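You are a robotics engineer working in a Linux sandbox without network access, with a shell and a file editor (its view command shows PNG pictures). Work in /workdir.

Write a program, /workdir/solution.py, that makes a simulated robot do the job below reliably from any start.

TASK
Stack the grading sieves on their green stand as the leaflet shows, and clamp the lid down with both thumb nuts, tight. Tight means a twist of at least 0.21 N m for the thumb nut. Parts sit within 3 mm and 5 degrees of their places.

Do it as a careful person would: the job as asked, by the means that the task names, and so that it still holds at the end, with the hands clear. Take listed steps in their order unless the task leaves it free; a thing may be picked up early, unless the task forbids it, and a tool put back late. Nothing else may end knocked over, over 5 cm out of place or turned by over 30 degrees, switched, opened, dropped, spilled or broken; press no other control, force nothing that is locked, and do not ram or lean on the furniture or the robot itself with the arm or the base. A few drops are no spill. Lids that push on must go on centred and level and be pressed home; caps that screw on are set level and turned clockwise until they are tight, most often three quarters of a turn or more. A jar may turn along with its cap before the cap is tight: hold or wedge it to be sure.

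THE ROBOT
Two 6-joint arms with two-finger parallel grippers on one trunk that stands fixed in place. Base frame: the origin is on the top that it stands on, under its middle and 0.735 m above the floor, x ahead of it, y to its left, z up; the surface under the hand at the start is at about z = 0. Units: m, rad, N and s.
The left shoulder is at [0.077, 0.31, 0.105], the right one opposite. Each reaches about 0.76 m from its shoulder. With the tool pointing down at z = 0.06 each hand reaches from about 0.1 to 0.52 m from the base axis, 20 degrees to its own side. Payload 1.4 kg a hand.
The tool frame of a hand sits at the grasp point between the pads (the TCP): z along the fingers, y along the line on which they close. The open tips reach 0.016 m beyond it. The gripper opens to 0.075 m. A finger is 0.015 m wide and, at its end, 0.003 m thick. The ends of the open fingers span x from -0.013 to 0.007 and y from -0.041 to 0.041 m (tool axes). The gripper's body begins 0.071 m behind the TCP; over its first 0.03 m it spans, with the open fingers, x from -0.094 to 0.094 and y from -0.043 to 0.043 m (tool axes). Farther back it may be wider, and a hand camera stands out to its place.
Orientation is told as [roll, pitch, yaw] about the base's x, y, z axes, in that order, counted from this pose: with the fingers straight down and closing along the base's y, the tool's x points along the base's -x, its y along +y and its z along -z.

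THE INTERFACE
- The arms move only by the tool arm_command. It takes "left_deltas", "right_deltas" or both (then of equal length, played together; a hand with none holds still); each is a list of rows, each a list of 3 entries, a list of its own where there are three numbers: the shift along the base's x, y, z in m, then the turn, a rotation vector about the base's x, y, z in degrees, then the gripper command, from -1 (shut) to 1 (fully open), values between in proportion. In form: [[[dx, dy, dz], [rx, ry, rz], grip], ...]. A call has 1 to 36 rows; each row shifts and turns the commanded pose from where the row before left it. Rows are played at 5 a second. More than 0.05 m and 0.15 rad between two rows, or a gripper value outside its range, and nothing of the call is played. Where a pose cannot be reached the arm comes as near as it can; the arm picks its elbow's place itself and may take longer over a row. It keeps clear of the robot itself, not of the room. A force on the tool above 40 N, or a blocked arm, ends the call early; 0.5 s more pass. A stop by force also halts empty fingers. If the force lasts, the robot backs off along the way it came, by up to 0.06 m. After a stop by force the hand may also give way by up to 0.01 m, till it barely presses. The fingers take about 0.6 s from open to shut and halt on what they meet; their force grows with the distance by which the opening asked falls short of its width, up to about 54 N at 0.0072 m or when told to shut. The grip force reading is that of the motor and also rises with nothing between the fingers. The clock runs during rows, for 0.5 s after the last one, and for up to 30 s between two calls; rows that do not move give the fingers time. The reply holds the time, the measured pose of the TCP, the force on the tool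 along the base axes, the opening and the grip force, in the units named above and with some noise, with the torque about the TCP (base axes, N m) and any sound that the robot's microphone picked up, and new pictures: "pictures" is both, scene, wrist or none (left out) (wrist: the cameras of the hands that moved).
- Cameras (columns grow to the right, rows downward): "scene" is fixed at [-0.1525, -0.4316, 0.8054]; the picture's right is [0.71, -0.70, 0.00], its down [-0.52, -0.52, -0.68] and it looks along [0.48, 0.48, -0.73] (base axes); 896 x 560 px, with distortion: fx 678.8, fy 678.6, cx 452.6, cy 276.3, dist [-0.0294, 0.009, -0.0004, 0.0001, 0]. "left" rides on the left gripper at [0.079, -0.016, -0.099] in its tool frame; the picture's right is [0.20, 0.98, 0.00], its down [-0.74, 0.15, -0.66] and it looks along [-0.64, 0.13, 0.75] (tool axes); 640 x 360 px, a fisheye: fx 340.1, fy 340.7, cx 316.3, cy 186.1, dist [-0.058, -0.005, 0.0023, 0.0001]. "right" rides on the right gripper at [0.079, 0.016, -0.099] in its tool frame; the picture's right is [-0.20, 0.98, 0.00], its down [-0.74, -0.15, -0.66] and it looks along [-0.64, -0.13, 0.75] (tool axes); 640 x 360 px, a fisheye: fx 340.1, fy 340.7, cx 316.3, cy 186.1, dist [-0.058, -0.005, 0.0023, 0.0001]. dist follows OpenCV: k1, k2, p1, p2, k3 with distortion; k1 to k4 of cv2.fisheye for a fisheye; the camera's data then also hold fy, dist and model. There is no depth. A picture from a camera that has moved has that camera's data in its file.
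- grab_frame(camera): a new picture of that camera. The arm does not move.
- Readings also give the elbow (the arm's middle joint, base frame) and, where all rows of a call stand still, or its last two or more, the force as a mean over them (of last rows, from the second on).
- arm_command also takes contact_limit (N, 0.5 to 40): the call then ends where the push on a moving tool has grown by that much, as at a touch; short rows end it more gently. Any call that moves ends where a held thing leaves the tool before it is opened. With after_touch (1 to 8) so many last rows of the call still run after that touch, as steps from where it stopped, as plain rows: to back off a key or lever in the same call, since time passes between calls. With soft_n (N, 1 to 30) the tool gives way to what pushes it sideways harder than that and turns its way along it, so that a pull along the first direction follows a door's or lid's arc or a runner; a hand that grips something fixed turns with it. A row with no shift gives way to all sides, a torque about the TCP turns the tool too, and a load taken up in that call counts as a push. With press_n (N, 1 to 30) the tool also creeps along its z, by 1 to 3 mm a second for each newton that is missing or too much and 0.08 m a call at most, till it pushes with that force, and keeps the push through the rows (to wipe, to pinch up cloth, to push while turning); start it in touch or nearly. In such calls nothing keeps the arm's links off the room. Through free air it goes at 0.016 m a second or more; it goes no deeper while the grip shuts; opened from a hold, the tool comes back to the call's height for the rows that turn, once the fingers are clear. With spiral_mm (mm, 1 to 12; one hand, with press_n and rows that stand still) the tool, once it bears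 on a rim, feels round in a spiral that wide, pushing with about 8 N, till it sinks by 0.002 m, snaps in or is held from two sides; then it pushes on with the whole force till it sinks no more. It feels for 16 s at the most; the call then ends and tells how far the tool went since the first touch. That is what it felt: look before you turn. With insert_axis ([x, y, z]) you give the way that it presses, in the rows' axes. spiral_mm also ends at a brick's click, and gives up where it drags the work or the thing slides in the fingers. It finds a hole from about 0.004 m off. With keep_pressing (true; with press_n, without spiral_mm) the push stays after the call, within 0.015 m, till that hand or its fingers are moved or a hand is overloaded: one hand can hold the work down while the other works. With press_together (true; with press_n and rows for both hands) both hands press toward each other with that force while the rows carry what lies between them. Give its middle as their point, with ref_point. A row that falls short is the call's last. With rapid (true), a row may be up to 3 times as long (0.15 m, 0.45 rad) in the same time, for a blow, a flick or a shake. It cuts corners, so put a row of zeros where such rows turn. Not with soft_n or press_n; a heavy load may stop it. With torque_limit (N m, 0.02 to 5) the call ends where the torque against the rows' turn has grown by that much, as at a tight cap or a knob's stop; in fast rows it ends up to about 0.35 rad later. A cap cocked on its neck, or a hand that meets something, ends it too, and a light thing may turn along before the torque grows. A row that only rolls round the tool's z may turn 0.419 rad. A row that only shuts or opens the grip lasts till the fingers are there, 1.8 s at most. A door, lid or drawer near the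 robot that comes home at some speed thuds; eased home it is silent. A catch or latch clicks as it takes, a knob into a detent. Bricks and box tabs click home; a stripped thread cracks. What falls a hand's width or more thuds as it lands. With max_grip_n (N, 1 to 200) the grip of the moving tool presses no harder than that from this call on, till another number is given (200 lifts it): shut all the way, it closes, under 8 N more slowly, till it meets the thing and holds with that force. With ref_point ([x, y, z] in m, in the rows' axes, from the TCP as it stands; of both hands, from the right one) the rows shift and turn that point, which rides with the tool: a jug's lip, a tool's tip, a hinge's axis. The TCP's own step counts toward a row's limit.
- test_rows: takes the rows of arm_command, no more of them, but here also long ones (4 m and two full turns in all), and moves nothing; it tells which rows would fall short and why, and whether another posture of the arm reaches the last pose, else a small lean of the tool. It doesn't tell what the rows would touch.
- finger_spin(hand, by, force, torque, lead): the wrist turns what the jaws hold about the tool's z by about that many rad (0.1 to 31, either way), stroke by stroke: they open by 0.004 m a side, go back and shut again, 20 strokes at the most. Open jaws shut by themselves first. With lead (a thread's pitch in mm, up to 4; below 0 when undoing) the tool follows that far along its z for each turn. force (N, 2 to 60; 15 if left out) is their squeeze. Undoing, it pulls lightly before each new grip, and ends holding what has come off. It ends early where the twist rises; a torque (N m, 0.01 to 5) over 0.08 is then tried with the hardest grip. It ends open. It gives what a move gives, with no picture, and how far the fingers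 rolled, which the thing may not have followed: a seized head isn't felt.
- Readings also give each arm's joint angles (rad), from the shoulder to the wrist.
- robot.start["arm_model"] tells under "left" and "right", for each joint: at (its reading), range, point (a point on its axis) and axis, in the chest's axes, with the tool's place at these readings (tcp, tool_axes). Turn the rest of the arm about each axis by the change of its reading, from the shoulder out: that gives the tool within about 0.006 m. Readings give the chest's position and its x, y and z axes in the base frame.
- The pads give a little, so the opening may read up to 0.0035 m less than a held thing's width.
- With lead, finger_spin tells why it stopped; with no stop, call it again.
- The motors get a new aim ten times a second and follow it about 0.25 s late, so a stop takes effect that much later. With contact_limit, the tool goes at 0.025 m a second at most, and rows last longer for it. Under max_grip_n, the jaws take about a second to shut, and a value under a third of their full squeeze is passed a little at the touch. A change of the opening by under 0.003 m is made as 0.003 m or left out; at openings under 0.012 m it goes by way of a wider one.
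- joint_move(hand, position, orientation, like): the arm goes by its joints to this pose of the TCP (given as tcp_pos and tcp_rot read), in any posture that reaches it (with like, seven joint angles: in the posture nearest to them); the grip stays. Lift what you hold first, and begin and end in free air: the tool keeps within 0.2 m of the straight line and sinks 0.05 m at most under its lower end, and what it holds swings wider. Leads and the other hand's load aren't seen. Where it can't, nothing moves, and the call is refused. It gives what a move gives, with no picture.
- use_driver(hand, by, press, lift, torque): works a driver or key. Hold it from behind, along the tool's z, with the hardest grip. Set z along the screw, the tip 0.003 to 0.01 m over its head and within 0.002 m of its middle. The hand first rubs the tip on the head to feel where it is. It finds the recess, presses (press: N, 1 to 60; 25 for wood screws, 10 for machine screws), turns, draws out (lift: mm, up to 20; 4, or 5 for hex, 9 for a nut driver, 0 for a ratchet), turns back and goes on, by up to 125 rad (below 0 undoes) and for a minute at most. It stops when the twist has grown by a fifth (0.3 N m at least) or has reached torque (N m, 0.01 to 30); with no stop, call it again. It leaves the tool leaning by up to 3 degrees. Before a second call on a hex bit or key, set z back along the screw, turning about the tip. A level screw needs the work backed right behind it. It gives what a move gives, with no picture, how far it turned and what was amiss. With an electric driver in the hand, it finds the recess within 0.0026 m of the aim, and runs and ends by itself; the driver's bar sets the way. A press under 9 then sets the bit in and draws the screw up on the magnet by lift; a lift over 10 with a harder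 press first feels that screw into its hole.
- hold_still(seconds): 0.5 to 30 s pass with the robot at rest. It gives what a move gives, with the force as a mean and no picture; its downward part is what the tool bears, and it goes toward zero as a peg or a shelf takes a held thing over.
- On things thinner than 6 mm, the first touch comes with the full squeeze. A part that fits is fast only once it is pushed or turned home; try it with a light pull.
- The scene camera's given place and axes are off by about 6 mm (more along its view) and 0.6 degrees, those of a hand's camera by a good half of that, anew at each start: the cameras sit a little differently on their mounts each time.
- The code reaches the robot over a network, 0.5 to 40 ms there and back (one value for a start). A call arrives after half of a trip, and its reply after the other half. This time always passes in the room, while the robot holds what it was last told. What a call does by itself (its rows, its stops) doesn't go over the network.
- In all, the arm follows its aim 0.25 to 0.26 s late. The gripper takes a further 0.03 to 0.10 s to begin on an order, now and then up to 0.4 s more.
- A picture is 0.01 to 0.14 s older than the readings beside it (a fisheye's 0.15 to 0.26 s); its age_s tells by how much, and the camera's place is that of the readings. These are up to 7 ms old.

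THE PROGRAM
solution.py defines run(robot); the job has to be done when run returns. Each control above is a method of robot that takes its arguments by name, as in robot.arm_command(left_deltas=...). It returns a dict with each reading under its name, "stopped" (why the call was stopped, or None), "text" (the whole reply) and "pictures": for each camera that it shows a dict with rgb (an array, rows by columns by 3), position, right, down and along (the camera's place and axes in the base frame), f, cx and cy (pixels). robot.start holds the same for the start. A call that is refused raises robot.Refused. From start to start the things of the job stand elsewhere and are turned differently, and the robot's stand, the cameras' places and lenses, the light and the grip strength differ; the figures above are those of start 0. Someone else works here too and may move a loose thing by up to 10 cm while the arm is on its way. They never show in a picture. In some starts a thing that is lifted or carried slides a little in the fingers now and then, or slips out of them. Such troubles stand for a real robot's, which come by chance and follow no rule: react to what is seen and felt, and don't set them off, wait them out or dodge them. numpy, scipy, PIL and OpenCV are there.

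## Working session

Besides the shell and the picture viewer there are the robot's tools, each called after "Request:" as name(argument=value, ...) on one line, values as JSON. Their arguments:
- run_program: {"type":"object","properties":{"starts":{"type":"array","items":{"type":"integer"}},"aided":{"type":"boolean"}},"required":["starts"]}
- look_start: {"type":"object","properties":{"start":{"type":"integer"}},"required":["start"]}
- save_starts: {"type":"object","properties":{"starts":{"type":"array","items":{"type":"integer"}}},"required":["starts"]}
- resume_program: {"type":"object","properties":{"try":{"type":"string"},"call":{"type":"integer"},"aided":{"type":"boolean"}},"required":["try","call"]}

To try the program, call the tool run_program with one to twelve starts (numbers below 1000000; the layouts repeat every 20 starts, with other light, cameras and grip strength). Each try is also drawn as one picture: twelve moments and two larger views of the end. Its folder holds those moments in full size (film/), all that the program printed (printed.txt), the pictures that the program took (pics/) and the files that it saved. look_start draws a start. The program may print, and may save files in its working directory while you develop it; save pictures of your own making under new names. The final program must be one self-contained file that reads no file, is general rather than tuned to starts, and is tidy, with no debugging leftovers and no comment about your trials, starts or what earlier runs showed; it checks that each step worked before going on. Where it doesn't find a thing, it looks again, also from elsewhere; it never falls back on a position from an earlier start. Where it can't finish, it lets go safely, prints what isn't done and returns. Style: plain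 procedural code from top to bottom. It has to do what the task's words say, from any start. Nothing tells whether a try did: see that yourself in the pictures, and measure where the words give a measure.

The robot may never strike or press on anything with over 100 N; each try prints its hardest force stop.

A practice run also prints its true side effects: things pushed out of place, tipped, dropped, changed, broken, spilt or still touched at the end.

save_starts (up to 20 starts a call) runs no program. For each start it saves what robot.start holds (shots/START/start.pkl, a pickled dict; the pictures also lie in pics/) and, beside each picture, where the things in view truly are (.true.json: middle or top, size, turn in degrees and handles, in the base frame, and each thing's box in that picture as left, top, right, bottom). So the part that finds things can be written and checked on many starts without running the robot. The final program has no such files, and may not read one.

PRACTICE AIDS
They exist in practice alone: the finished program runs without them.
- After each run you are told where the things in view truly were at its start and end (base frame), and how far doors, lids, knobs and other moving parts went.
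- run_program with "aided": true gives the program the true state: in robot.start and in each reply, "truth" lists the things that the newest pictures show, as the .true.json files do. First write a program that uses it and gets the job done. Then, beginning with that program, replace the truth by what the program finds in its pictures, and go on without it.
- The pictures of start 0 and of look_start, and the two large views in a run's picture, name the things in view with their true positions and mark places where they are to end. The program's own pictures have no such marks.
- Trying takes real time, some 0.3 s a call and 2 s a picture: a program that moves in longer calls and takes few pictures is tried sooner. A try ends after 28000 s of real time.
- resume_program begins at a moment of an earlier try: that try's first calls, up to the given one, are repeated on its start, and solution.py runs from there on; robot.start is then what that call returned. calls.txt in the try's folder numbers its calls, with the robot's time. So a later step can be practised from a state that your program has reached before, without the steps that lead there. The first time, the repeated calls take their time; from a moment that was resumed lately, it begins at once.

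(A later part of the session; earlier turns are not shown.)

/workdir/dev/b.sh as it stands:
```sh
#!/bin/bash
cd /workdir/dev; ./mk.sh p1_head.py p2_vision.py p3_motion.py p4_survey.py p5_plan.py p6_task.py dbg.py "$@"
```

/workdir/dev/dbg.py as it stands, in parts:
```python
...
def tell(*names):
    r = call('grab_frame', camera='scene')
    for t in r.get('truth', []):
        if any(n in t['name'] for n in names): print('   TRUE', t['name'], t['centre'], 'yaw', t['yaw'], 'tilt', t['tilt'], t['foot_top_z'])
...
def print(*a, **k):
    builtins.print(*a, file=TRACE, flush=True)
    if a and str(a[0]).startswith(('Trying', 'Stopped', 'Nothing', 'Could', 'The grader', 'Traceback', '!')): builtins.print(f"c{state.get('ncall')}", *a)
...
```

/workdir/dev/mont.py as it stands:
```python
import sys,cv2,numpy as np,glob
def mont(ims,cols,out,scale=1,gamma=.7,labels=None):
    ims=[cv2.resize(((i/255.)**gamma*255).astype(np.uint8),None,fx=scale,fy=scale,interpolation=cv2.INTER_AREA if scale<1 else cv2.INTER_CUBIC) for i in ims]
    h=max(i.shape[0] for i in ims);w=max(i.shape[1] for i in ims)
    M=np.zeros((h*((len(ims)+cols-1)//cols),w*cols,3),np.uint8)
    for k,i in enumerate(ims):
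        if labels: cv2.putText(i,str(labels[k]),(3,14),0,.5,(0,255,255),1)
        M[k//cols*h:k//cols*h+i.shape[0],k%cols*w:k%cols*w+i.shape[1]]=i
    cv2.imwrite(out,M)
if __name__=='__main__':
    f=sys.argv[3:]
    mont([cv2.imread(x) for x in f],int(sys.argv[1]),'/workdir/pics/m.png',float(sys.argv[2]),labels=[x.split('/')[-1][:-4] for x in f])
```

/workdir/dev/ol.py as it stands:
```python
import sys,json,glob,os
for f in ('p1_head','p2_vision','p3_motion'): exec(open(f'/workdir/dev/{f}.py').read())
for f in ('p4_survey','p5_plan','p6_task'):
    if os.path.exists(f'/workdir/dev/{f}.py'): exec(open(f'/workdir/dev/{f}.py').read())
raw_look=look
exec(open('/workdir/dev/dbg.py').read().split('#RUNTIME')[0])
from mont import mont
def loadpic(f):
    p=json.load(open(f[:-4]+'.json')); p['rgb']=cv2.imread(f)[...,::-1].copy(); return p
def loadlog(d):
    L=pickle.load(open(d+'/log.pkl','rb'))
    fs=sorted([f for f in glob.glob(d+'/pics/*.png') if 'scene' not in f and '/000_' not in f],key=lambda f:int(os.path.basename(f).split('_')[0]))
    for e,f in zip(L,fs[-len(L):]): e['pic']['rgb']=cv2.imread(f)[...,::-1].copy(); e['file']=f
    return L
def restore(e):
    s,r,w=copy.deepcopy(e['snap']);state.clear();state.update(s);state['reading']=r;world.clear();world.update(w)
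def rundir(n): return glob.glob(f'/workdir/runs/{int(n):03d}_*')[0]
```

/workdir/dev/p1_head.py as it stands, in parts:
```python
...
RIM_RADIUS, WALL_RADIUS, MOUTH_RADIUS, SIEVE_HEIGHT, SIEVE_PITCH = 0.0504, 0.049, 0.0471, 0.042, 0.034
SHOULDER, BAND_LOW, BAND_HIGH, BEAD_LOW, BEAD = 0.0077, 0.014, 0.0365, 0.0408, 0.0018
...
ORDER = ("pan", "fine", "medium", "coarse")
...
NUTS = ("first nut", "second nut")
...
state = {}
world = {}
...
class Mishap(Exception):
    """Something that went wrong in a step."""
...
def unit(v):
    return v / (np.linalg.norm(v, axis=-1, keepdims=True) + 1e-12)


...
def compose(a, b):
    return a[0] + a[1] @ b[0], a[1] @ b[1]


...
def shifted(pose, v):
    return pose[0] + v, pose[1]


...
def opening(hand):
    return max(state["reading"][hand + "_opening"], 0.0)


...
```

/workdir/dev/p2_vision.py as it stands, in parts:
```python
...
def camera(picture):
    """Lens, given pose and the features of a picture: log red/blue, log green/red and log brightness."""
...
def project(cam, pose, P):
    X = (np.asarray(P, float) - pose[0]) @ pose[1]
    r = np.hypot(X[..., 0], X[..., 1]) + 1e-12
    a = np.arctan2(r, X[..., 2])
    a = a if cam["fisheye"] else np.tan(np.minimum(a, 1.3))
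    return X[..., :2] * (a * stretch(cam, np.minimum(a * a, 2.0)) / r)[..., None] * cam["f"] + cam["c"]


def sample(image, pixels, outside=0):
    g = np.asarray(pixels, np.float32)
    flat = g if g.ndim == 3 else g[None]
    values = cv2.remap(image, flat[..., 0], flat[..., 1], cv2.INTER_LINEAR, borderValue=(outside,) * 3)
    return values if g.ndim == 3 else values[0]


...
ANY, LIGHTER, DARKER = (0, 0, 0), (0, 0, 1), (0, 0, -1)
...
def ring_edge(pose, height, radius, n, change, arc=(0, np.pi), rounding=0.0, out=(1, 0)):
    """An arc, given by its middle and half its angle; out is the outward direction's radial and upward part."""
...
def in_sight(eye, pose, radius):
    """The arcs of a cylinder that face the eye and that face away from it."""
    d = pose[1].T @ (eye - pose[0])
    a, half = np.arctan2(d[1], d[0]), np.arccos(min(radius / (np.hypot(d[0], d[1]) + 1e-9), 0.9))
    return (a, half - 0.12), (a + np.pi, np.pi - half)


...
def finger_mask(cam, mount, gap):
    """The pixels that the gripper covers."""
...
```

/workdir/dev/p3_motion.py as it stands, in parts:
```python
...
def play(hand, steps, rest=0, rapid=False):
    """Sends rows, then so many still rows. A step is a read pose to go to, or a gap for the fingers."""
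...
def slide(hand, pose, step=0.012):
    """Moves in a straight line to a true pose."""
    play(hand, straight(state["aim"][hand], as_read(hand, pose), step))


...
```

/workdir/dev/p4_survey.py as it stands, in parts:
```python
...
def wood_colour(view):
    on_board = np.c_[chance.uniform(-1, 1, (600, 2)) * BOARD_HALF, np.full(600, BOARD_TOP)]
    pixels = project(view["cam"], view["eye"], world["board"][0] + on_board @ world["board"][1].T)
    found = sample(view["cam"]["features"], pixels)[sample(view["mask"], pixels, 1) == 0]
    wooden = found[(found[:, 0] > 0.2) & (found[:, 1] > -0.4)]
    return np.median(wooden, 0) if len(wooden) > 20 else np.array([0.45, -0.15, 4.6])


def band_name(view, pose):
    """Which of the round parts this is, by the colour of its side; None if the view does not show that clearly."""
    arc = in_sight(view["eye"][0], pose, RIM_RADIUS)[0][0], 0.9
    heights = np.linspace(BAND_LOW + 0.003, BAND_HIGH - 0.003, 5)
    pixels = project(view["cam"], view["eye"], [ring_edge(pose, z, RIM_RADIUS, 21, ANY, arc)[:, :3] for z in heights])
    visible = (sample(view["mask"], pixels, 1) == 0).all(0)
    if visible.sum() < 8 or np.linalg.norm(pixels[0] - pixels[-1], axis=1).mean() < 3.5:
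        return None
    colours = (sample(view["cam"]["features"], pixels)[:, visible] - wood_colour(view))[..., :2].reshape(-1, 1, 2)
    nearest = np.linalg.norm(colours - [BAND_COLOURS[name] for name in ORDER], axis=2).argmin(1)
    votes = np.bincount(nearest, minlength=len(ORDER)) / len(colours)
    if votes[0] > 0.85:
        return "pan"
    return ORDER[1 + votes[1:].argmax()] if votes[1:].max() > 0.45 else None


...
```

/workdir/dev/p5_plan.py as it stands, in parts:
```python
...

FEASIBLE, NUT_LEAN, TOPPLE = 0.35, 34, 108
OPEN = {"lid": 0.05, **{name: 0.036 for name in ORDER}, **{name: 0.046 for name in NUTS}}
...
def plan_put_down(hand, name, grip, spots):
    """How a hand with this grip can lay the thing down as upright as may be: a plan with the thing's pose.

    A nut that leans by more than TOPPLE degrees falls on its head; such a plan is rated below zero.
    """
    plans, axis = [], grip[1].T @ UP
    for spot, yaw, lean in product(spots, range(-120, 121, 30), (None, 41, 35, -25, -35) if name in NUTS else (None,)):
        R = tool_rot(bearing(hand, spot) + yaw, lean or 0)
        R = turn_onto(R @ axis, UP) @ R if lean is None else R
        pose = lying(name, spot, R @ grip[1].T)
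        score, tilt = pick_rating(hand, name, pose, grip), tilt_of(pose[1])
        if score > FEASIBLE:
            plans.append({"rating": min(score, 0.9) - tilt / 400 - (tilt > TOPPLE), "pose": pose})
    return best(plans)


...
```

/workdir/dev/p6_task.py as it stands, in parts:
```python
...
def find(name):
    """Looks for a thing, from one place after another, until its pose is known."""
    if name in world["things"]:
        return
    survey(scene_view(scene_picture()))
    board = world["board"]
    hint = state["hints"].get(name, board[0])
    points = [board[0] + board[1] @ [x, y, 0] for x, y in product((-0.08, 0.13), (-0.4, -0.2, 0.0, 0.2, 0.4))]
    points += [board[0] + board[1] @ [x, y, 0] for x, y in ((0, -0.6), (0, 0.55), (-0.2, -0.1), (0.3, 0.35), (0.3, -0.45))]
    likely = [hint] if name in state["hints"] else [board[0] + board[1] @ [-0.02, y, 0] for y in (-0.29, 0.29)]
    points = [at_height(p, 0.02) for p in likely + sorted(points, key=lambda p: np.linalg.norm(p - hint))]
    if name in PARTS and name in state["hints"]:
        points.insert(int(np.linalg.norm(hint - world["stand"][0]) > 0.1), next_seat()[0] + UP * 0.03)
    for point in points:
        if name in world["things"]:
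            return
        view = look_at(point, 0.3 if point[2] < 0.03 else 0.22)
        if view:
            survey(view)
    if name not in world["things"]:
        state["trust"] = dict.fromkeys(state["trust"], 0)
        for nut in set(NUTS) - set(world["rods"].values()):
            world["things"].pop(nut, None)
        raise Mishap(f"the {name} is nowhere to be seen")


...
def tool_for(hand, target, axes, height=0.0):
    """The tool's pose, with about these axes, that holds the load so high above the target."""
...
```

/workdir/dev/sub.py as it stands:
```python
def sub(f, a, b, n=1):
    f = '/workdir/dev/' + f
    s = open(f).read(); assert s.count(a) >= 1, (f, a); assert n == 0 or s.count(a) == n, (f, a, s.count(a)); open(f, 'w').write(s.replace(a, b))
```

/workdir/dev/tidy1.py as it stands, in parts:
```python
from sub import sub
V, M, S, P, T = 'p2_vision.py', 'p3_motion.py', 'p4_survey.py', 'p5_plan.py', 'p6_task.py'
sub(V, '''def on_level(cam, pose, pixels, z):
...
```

```bash
cd /workdir && sed -n '/start_nut.*second/,$p' runs/051_start573/trace.txt | grep -E "nut [0-9]+ 0|plan|relay|Trying|put_down|h/miss" | cut -c1-190 | head -90; echo; grep -B12 -A45 "medium has slipped" runs/051_start572/trace.txt | sed -E 's/ d \[.*(medium):/ \1:/' | cut -c1-170
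```

```text
   nut 89 0.88 94 [517.5 347.6  13.5]<yaw -1 tilt 89>
   plan second nut {rating: -3.81, hand: left, grip: [-1.7 -0.3 17.9]<yaw 10 tilt 140>, axes: <yaw 38 tilt 140>, rod: 1, last: -62.42}
   relay second nut {rating: 0.85, hand: left, grip: [-5.1  0.   5.2]<yaw 0 tilt 50>, pose: [321.3 336.1  24.9]<yaw -54 tilt 95>}
>> put_down c272 t444.8 left
        h/miss/sag 13.3/0.4/-1.3 11.0/0.7/-2.0 6.6/0.4/-0.7 5.4/0.7/-1.3 4.5/0.3/-1.0 1.2/0.3/-0.8 -0.5/0.4/-2.0 -0.5/0.6/-5.0 -0.7/0.7/-7.8
   nut 90 0.89 90 [317.7 334.3  22.6]<yaw -46 tilt 90>
   plan second nut {rating: -0.21, hand: left, grip: [-1.  -0.6 18.3]<yaw 30 tilt 146>, axes: <yaw 38 tilt 146>, rod: 1, last: -57.42}
   relay second nut {rating: 1.05, hand: left, grip: [-4.  -0.   4.6]<yaw -180 tilt 70>, pose: [257.1 161.1  21.2]<yaw 27 tilt 75>}
>> put_down c302 t495.9 left
        h/miss/sag 13.6/0.4/-1.6 11.0/0.5/-2.0 6.8/0.3/-0.9 5.1/0.3/-1.2 1.8/0.3/-1.0 1.5/0.6/-3.8 1.1/1.8/-6.6 1.0/3.1/-9.6
   nut 91 0.88 93 [262.1 164.6  22.8]<yaw 31 tilt 91>
   plan second nut {rating: -0.14, hand: left, grip: [-0.9  0.7 18.3]<yaw -40 tilt 146>, axes: <yaw 33 tilt 146>, rod: 1, last: -62.42}
   relay second nut {rating: 1.05, hand: left, grip: [-4.  -0.   4.6]<yaw -180 tilt 70>, pose: [257.1 161.1  21.2]<yaw 27 tilt 75>}
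>> put_down c333 t559.7 left
        h/miss/sag 12.8/0.6/-0.7 8.7/0.8/0.3 6.1/0.5/-0.2 4.4/0.3/0.2 1.9/0.8/-0.3 -0.2/0.3/-1.3 -0.6/1.0/-4.0 -0.6/2.7/-7.1
   nut 89 0.83 91 [263.6 164.4  22.5]<yaw 33 tilt 89>
   plan second nut {rating: -0.09, hand: left, grip: [-0.9  0.7 18.3]<yaw -40 tilt 146>, axes: <yaw 33 tilt 146>, rod: 1, last: -62.42}
   relay second nut {rating: 1.06, hand: left, grip: [-4.  -0.   4.6]<yaw -180 tilt 70>, pose: [257.1 161.1  21.2]<yaw 27 tilt 75>}
>> put_down c360 t608.6 left
        h/miss/sag 11.8/1.0/0.3 8.1/1.0/0.9 5.3/0.2/0.6 2.4/1.3/0.5 0.4/0.9/-0.5 0.2/1.6/-3.3 -0.2/3.3/-6.0
   nut 88 0.86 91 [263.7 164.4  22.4]<yaw 32 tilt 88>
   plan second nut {rating: -0.10, hand: left, grip: [-0.9  0.7 18.3]<yaw -40 tilt 146>, axes: <yaw 33 tilt 146>, rod: 1, last: -62.42}
   relay second nut {rating: 1.06, hand: left, grip: [-4.  -0.   4.6]<yaw -180 tilt 70>, pose: [257.1 161.1  21.2]<yaw 27 tilt 75>}
>> put_down c392 t660.9 left
        h/miss/sag 12.7/0.5/-0.6 9.8/0.6/-0.8 5.6/0.4/0.3 2.5/0.3/0.3 0.2/0.3/-0.4 0.1/0.7/-3.3 -0.4/2.2/-5.9
Trying again: no hand can take the second nut as it lies.
   nut 88 0.87 93 [262.1 167.8  22.4]<yaw 31 tilt 88>
   plan second nut {rating: -0.12, hand: left, grip: [-0.9  0.7 18.3]<yaw -40 tilt 146>, axes: <yaw 33 tilt 146>, rod: 1, last: -62.42}
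   relay second nut {rating: 1.06, hand: left, grip: [-4.  -0.   4.6]<yaw -180 tilt 70>, pose: [257.1 161.1  21.2]<yaw 27 tilt 75>}
>> put_down c418 t708.8 left
        h/miss/sag 12.3/0.8/-0.1 9.2/0.7/-0.2 6.6/0.3/-0.6 4.2/0.3/-0.1 1.1/0.1/0.0 0.8/0.9/-2.8 0.6/2.2/-5.6
   nut 90 0.87 96 [268.4 153.9  22.7]<yaw 30 tilt 90>
   plan second nut {rating: -0.14, hand: left, grip: [-0.9  0.7 18.3]<yaw -40 tilt 146>, axes: <yaw 33 tilt 146>, rod: 1, last: -62.42}
   relay second nut {rating: 1.05, hand: left, grip: [-4.  -0.   4.6]<yaw -180 tilt 70>, pose: [257.1 161.1  21.2]<yaw 27 tilt 75>}
>> put_down c444 t756.7 left
        h/miss/sag 12.2/0.4/-0.2 8.8/0.9/0.0 6.3/1.8/-0.4 3.0/1.5/1.4 3.0/1.4/1.4 3.1/0.8/1.3 3.0/0.4/1.4 1.7/1.4/-0.2 0.8/1.5/-2.3 0.4/2.4/-5.0
   nut 89 0.85 91 [259.5 171.1  22.6]<yaw 33 tilt 89>
   plan second nut {rating: -0.09, hand: left, grip: [-0.9  0.7 18.3]<yaw -40 tilt 146>, axes: <yaw 33 tilt 146>, rod: 1, last: -62.42}
   relay second nut {rating: 1.06, hand: left, grip: [-4.  -0.   4.6]<yaw -180 tilt 70>, pose: [257.1 161.1  21.2]<yaw 27 tilt 75>}
>> put_down c476 t811.6 left
        h/miss/sag 12.3/0.2/-0.1 9.4/0.5/-0.3 5.7/0.2/0.1 2.9/0.6/-0.1 1.5/1.4/-1.7 1.1/2.0/-4.4 0.9/2.5/-7.3
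   nut 91 0.87 93 [258.4 173.5  23. ]<yaw 34 tilt 91>
   plan second nut {rating: -0.10, hand: left, grip: [-0.9  0.7 18.3]<yaw -40 tilt 146>, axes: <yaw 33 tilt 146>, rod: 1, last: -62.42}
   relay second nut {rating: 1.06, hand: left, grip: [-4.  -0.   4.6]<yaw -180 tilt 70>, pose: [257.1 161.1  21.2]<yaw 27 tilt 75>}
>> put_down c502 t860.1 left
        h/miss/sag 10.5/1.5/1.6 8.0/0.3/1.1 5.0/0.2/1.0 2.0/0.3/1.0 0.2/0.4/-0.2 -0.7/1.3/-2.5 -1.1/2.3/-5.2
   nut 91 0.89 100 [261.6 168.5  22.8]<yaw 31 tilt 91>
   plan second nut {rating: -0.12, hand: left, grip: [-0.9  0.7 18.3]<yaw -40 tilt 146>, axes: <yaw 33 tilt 146>, rod: 1, last: -62.42}
   relay second nut {rating: 1.06, hand: left, grip: [-4.  -0.   4.6]<yaw -180 tilt 70>, pose: [257.1 161.1  21.2]<yaw 27 tilt 75>}
>> put_down c526 t905.4 left
        h/miss/sag 12.1/0.7/-0.2 10.1/1.4/-1.0 7.0/0.6/-0.9 4.2/0.6/-0.4 2.9/1.6/0.7 2.9/1.6/0.7 2.1/0.8/1.4 1.9/0.4/1.6 1.7/1.8/-1.0 0.9/1.8/-3.2 0.6/2.7/-6.1
Trying again: no hand can take the second nut as it lies.
   nut 89 0.85 96 [262.5 167.8  22.8]<yaw 32 tilt 89>
   plan second nut {rating: -0.08, hand: left, grip: [-0.9  0.7 18.3]<yaw -40 tilt 146>, axes: <yaw 33 tilt 146>, rod: 1, last: -62.42}
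   relay second nut {rating: 1.05, hand: left, grip: [-4.  -0.   4.6]<yaw -180 tilt 70>, pose: [257.1 161.1  21.2]<yaw 27 tilt 75>}
>> put_down c559 t961.6 left
        h/miss/sag 12.6/0.7/-0.5 10.1/0.7/-1.0 6.5/0.9/-0.6 4.5/0.5/-0.3 2.1/0.1/-0.9 0.5/0.8/-2.3 0.3/1.7/-5.2 0.2/2.7/-8.1
   nut 90 0.86 92 [261.7 167.7  22.8]<yaw 31 tilt 90>
   plan second nut {rating: -0.13, hand: left, grip: [-0.9  0.7 18.3]<yaw -40 tilt 146>, axes: <yaw 33 tilt 146>, rod: 1, last: -62.42}
   relay second nut {rating: 1.04, hand: left, grip: [-3.3 -0.   3.3]<yaw -180 tilt 60>, pose: [256.8 160.9  22.8]<yaw 27 tilt 85>}
>> put_down c587 t1011.8 left
        h/miss/sag 12.5/0.8/-0.4 9.8/0.5/-0.7 6.4/0.3/-0.3 4.5/1.1/-0.2 4.1/1.0/0.2 3.6/0.8/0.7 4.1/1.5/0.2 4.2/0.8/0.1 4.7/0.7/-0.4 4.7/0.3/-0.4 2.8/1.2/-1.6 -0.7/0.4/-1.1 -1.9/0.0/-2.9 -2.
   nut 87 0.89 91 [263.8 155.9  22.5]<yaw 32 tilt 87>
   plan second nut {rating: -0.08, hand: left, grip: [-0.9  0.7 18.3]<yaw -40 tilt 146>, axes: <yaw 33 tilt 146>, rod: 1, last: -62.42}
   relay second nut {rating: 1.06, hand: left, grip: [-4.  -0.   4.6]<yaw -180 tilt 70>, pose: [257.1 161.1  21.2]<yaw 27 tilt 75>}
>> put_down c624 t1069.0 left
        h/miss/sag 13.7/0.4/-1.6 10.9/0.3/-1.8 7.7/0.5/-1.8 4.7/0.2/-1.7 1.1/0.4/-1.1 0.6/0.9/-3.7 0.5/1.8/-6.6 0.4/3.1/-9.7
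   nut 89 0.85 91 [262.7 165.6  22.6]<yaw 32 tilt 89>
   plan second nut {rating: -0.10, hand: left, grip: [-0.9  0.7 18.3]<yaw -40 tilt 146>, axes: <yaw 33 tilt 146>, rod: 1, last: -62.42}
   relay second nut {rating: 1.05, hand: left, grip: [-4.6 -0.   6. ]<yaw -180 tilt 80>, pose: [257.8 161.4  19.2]<yaw 27 tilt 65>}
>> put_down c650 t1116.1 left
        h/miss/sag 14.6/0.6/-2.5 10.0/1.3/-1.1 7.2/0.3/-1.2 4.9/0.3/-1.3 2.1/0.5/-1.5 -0.7/0.7/-1.7 -0.7/1.3/-4.8 -1.2/2.4/-7.4
   nut 3 0.92 83 [253.  161.6   8.7]<yaw -0 tilt 3>
   plan second nut {rating: 0.41, hand: left, grip: [-1.1 -0.4 18.3]<yaw 20 tilt 146>, axes: <yaw 33 tilt 146>, rod: 1, last: -62.42}
        h/miss/sag 15.6/0.6/-0.3 12.0/0.8/0.5 10.5/0.1/-1.1 7.1/0.5/0.1 7.1/0.5/0.1 7.2/1.0/-0.0 7.1/0.8/0.1 7.2/0.6/-0.0 7.2/0.5/-0.0 7.4/0.3/-0.1 7.6/2.0/-3.2 7.6/2.0/-6.1
        h/miss/sag 17.1/1.6/-1.7 11.8/0.9/0.5 8.7/0.5/0.6 8.1/0.4/1.0 6.4/0.5/-0.3 6.4/0.5/-3.1 4.2/0.5/-3.9 0.9/0.9/-3.6 0.8/0.7/-6.5

   look14 c69 l ok d [ 0.3  0.8 -0.1] [0.  0.  0.1] sd [0.2 0.2 0.2] board:55/0.95 plate:33/0.52 seat:2/0.00 rods:31/0.94 tips:12/0.92 pan:60/0.80 fine:116/0.89 | fine [3
   offset [0. 0.] 0.00
     lower c82 p [298.8 194.7  98.9] lag [-3.6  0.9  4.5] [0.4 0.5 0.2] F [1.1, 0.6, 5.0] T [0.23, 0.05, 0.0] open 0.0029 51.2
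        h/miss/sag 20.7/1.6/1.4 16.8/0.8/2.2 14.0/0.9/1.9 12.0/0.3/1.0 9.6/0.7/1.2 8.6/1.0/2.0 8.6/1.0/2.0 8.7/0.1/1.9 5.8/0.5/1.8 3.6/0.5/1.0 1.3/0.6/0.3 0.3/0.6/-1.7 0.
   look15 c83 l ok d [-0.2 -1.1  0.5] [-0.   0.  -0.1] sd [0.2 0.2 0.2] board:59/0.92 plate:39/0.44 seat:9/0.56 rods:35/0.89 pan:66/0.58 fine:116/0.94 | fine [347.1 189.4
   look16 c86 l ok d [ 0.6  0.5 -0.3] [0. 0. 0.] sd [0.2 0.2 0.3] board:76/0.89 plate:26/0.77 rods:33/0.85 tips:23/0.91 pan:43/0.56 fine:141/0.90 | fine [347.6 188.6  60.
>> stack c86 t135.5 medium
>> find c86 t135.5 medium
   plan medium {rating: 1.11, hand: left, grip: [-45.3  18.8  36.8]<yaw -110 tilt 150>, axes: <yaw -80 tilt 150>}
>> pick c86 t135.5 medium
   look17 c89 l ok medium:125/0.85 | medium [ 272.8 -205.4   10. ] tilt 0.9
   look18 c92 l ok medium:140/0.89 | medium [ 273.2 -204.    10.7] tilt 0.6
Trying again: the medium has slipped.
>> recover c96 t154.5
>> stack c97 t155.4 medium
>> find c97 t155.4 medium
>> look_at c97 t155.4
   look19 c101 r ok d [-1.3 -0.9 -1. ] [ 0.2 -0.3 -0.1] sd [0.6 0.4 0.9] board:118/0.90 plate:68/1.00 seat:19/0.58 rods:63/0.94 tips:22/1.00 pan:34/0.82 fine:116/0.72
   fallen medium 0.69 156 [ 269.  -213.9    5. ]<yaw -0 tilt 10>
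   plan medium {rating: -0.10, hand: right, grip: [22.8 43.4 36.5]<yaw -30 tilt 142>, axes: <yaw 80 tilt 142>}
   relay medium {rating: 1.25, hand: right, grip: [36.4 32.9 38.4]<yaw 135 tilt 170>, pose: [246.2  11.8   9. ]<yaw -166 tilt 0>}
>> pick c101 t170.4 medium
   look20 c103 r ok medium:145/0.91 | medium [ 267.7 -213.9    5.8] tilt 10.7
   fallen medium 0.44 142 [ 260.8 -219.    16.5]<yaw -0 tilt 12>
Trying again: the medium is not where it was.
>> recover c103 t180.7
>> stack c105 t187.3 medium
>> find c105 t187.3 medium
   sieve coarse 0.67 134 [238.2 461.3   9. ]<yaw 0 tilt 0>
>> look_at c105 t187.3
   look21 c107 r ok d [-0.3  0.7 -0.2] [-0.  -0.   0.2] sd [0.5 0.4 0.7] board:119/0.92 plate:67/1.00 seat:19/0.68 rods:64/0.98 tips:29/1.00 pan:32/0.72 fine:116/0.72
   fallen medium 0.68 156 [ 268.9 -213.8    5. ]<yaw -179 tilt 10>
   plan medium {rating: -0.10, hand: right, grip: [-22.8 -43.4  36.5]<yaw 150 tilt 142>, axes: <yaw 80 tilt 142>}
   relay medium {rating: 1.25, hand: right, grip: [15.1 46.7 38.4]<yaw 165 tilt 170>, pose: [246.2  11.8   9. ]<yaw 164 tilt 0>}
>> pick c107 t194.0 medium
   look22 c109 r ok medium:145/0.88 | medium [ 265.9 -212.7    5.9] tilt 11.4
   fallen medium 0.59 143 [ 271.6 -217.1    5.5]<yaw -180 tilt 9>
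Trying again: the medium is not where it was.
>> recover c109 t202.2
>> stack c110 t207.1 medium
>> find c110 t207.1 medium
   sieve coarse 0.68 134 [238.2 461.3   9. ]<yaw 0 tilt 0>
>> look_at c110 t207.1
   look23 c112 r ok d [ 0.5  0.2 -0.3] [ 0.1  0.  -0.1] sd [1.  0.5 0.9] board:64/0.86 plate:69/0.99 seat:20/0.50 rods:46/1.00 tips:18/1.00 pan:34/0.82 fine:114/0.76
   fallen medium 0.70 156 [ 269.1 -213.9    5.6]<yaw 0 tilt 10>
   plan medium {rating: 0.26, hand: right, grip: [41.5 26.2 36.5]<yaw -60 tilt 142>, axes: <yaw 80 tilt 142>}
   relay medium {rating: 1.25, hand: right, grip: [43.7 22.4 38.4]<yaw 120 tilt 170>, pose: [246.2  11.8   9. ]<yaw -151 tilt 0>}
>> pick c112 t211.2 medium
   look24 c114 r ok medium:145/0.94 | medium [ 268.2 -214.2    6.1] tilt 10.7
   fallen medium 0.18 123 [  -4.5 -171.7   38.9]<yaw 120 tilt 14>
Trying again: the medium is not where it was.
>> recover c114 t221.4
>> stack c115 t225.8 medium
>> find c115 t225.8 medium
   sieve coarse 0.68 134 [238.1 461.3   9. ]<yaw 0 tilt 0>
>> look_at c115 t225.8
   look25 c118 r ok d [-0.1 -0.  -0.1] [ 0.  -0.1  0.1] sd [0.9 0.5 0.8] board:68/0.81 plate:71/1.00 seat:20/0.45 rods:47/0.98 tips:17/1.00 pan:33/0.76 fine:117/0.75
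   fallen medium 0.68 156 [ 269.3 -213.8    5.3]<yaw -1 tilt 10>
```

```bash
cd /workdir/dev && cat > t_band.py <<'E'
exec(open('ol.py').read())
L=loadlog('/workdir/runs/051_start572')
for i in (17,19,20,22,24,26):
    e=L[i]; restore(e)
    v=raw_look(e['hand'],e['free'],e['pic'])
    pose=v['poses'].get('medium') or L[20]['poses']['medium']
    arc = in_sight(v["eye"][0], pose, RIM_RADIUS)[0][0], 0.9
    heights = np.linspace(BAND_LOW + 0.003, BAND_HIGH - 0.003, 5)
    pixels = project(v["cam"], v["eye"], [ring_edge(pose, z, RIM_RADIUS, 21, ANY, arc)[:, :3] for z in heights])
    visible = (sample(v["mask"], pixels, 1) == 0).all(0)
    c=(sample(v["cam"]["features"], pixels)[:, visible] - wood_colour(v))[..., :2].reshape(-1,2)
    print(i,band_name(v,pose),wood_colour(v),visible.sum(),np.linalg.norm(pixels[0] - pixels[-1], axis=1).mean(),np.round(np.percentile(c,[20,50,80],axis=0),2).tolist() if len(c) else '')
E
python3 t_band.py; cd /workdir; python3 dev/mont.py 2 0.8 runs/051_start572/look0{19,20,22,26}.jpg
```

```text
17 medium [ 0.4315 -0.1115  4.8439] 8 23.437551223295845 [[0.55, -0.09], [0.67, -0.08], [0.8, -0.06]]
19 medium [ 0.418  -0.1058  4.7805] 21 13.306951874062426 [[-0.13, -0.05], [0.41, -0.01], [0.92, 0.09]]
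20 pan [ 0.4157 -0.1047  4.7279] 21 5.4164033856088185 [[-0.25, 0.03], [-0.09, 0.11], [0.04, 0.15]]
22 pan [ 0.4317 -0.1087  4.9406] 21 5.432125768964853 [[-0.34, -0.0], [-0.21, 0.07], [0.15, 0.15]]
24 pan [ 0.4178 -0.1043  4.6959] 21 5.179769230545507 [[-0.3, 0.08], [-0.19, 0.13], [-0.05, 0.15]]
26 None [ 0.4398 -0.1112  4.9357] 21 5.904317890332253 [[-0.26, -0.03], [0.06, 0.01], [0.31, 0.12]]
```

View /workdir/pics/m.png

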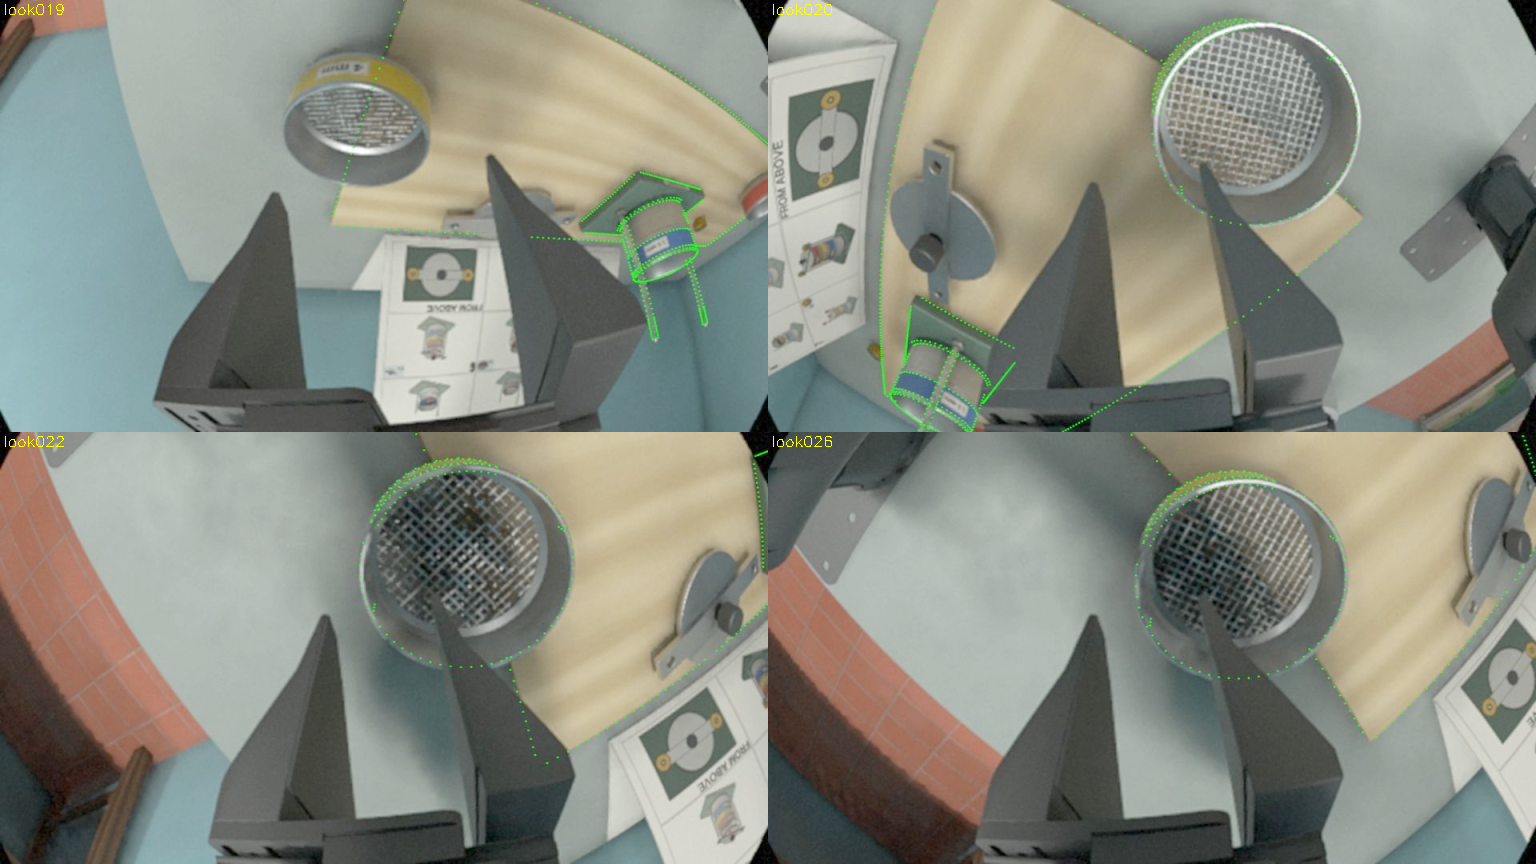

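```bash
cd /workdir/dev && python3 - <<'E'
from sub import sub
sub('p4_survey.py','''    pixels = project(view["cam"], view["eye"], [ring_edge(pose, z, RIM_RADIUS, 21, ANY, arc)[:, :3] for z in heights])
    visible = (sample(view["mask"], pixels, 1) == 0).all(0)
''','''    band = np.array([ring_edge(pose, z, RIM_RADIUS, 21, ANY, arc) for z in heights])
    pixels = project(view["cam"], view["eye"], band[..., :3])
    facing = (unit(view["eye"][0] - band[..., :3]) * band[..., 6:9]).sum(2) > 0.2
    visible = (facing & (sample(view["mask"], pixels, 1) == 0)).all(0)
''')
sub('p5_plan.py','FEASIBLE, NUT_LEAN, TOPPLE = 0.35, 34, 108','FEASIBLE, NUT_LEAN, RIGHTING, TOPPLE = 0.35, 34, 68, 108')
sub('p5_plan.py','''    A nut that leans by more than TOPPLE degrees falls on its head; such a plan is rated below zero.
''','''    A nut that leans by less than RIGHTING degrees rights itself, and by more than TOPPLE degrees it falls on its head.
''')
sub('p5_plan.py','''min(score, 0.9) - tilt / 400 - (tilt > TOPPLE)''','''min(score, 0.9) - tilt / 400 + 0.4 * (tilt < RIGHTING) - (tilt > TOPPLE)''')
E
python3 t_band.py | cut -c1-20
cat > t_band2.py <<'E'
exec(open('ol.py').read())
import collections
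C=collections.Counter()
for d in sorted(glob.glob('/workdir/runs/05[01]_start*'))+sorted(glob.glob('/workdir/runs/049_start*')):
    L=loadlog(d)
    for i,e in enumerate(L[:60]):
        for name in e['free'] or {}:
            if name in ORDER and e['seen'][name][1]>0.7 and not e['snap'][0]['held'][e['hand']]:
                restore(e); cam=camera(e['pic']); m=state['mount'][e['hand']]
                v=dict(cam=cam,eye=compose(e['tool'],m),mask=finger_mask(cam,m,opening(e['hand'])))
                b=band_name(v,e['poses'][name]); C[name,b]+=1
                if b not in (name,None): print(d,i,name,b)
print(C)
E
python3 t_band2.py
```

```text
17 medium [ 0.4315 -
19 medium [ 0.418  -
20 None [ 0.411  -0.
22 None [ 0.4315 -0.
24 None [ 0.4222 -0.
26 None [ 0.4355 -0.
Counter({('pan', 'pan'): 79, ('medium', 'medium'): 72, ('fine', 'fine'): 66, ('coarse', 'coarse'): 50, ('coarse', None): 43, ('fine', None): 32, ('medium', None): 32, ('pan', None): 22})
```

```bash
cd /workdir/dev && python3 - <<'E'
from sub import sub
sub('p6_task.py','''        state["trust"] = dict.fromkeys(state["trust"], 0)
''','''        state["trust"] = dict.fromkeys(state["trust"], 0)
        state["mishaps"] += 3  # a whole search in vain is not worth repeating as often as a grip
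''')
E
cat > xdrop.py <<'E'
_insert = insert
DROPS = {}
def insert(hand, target, axes, entry):
    name = state['held'][hand][0]
    rng = DROPS.setdefault('rng', np.random.default_rng(int(abs(world['stand'][0][0]) * 1e6)))
    if name not in DROPS: DROPS[name] = 1 if name in NUTS else int(rng.random() < 0.5)
    if DROPS[name]:
        DROPS[name] -= 1
        off = world['stand'][1] @ [-rng.uniform(0, 0.05) * (rng.random() < 0.7), rng.normal() * 0.002, 0]
        h = entry + rng.uniform(0.004, 0.034 - entry)
        if name in NUTS: off, h = np.array([-rng.uniform(0.02, 0.07), rng.uniform(-0.01, 0.03), 0]), 0.03
        pose = shifted(tool_for(hand, target, axes, h), off)
        slide(hand, pose); play(hand, [0.05 if name == 'lid' else 0.04 if name in NUTS else 0.02], rest=8)
        print('! drop', name, np.round(off * 1e3), round(h * 1e3)); tell(name.split()[-1])
        raise Mishap(f'the {name} was let fall')
    return _insert(hand, target, axes, entry)
def tighten(k): return 0
def run_down(k, room): pass
E
./b.sh xdrop.py
```

```text
(no output)
```

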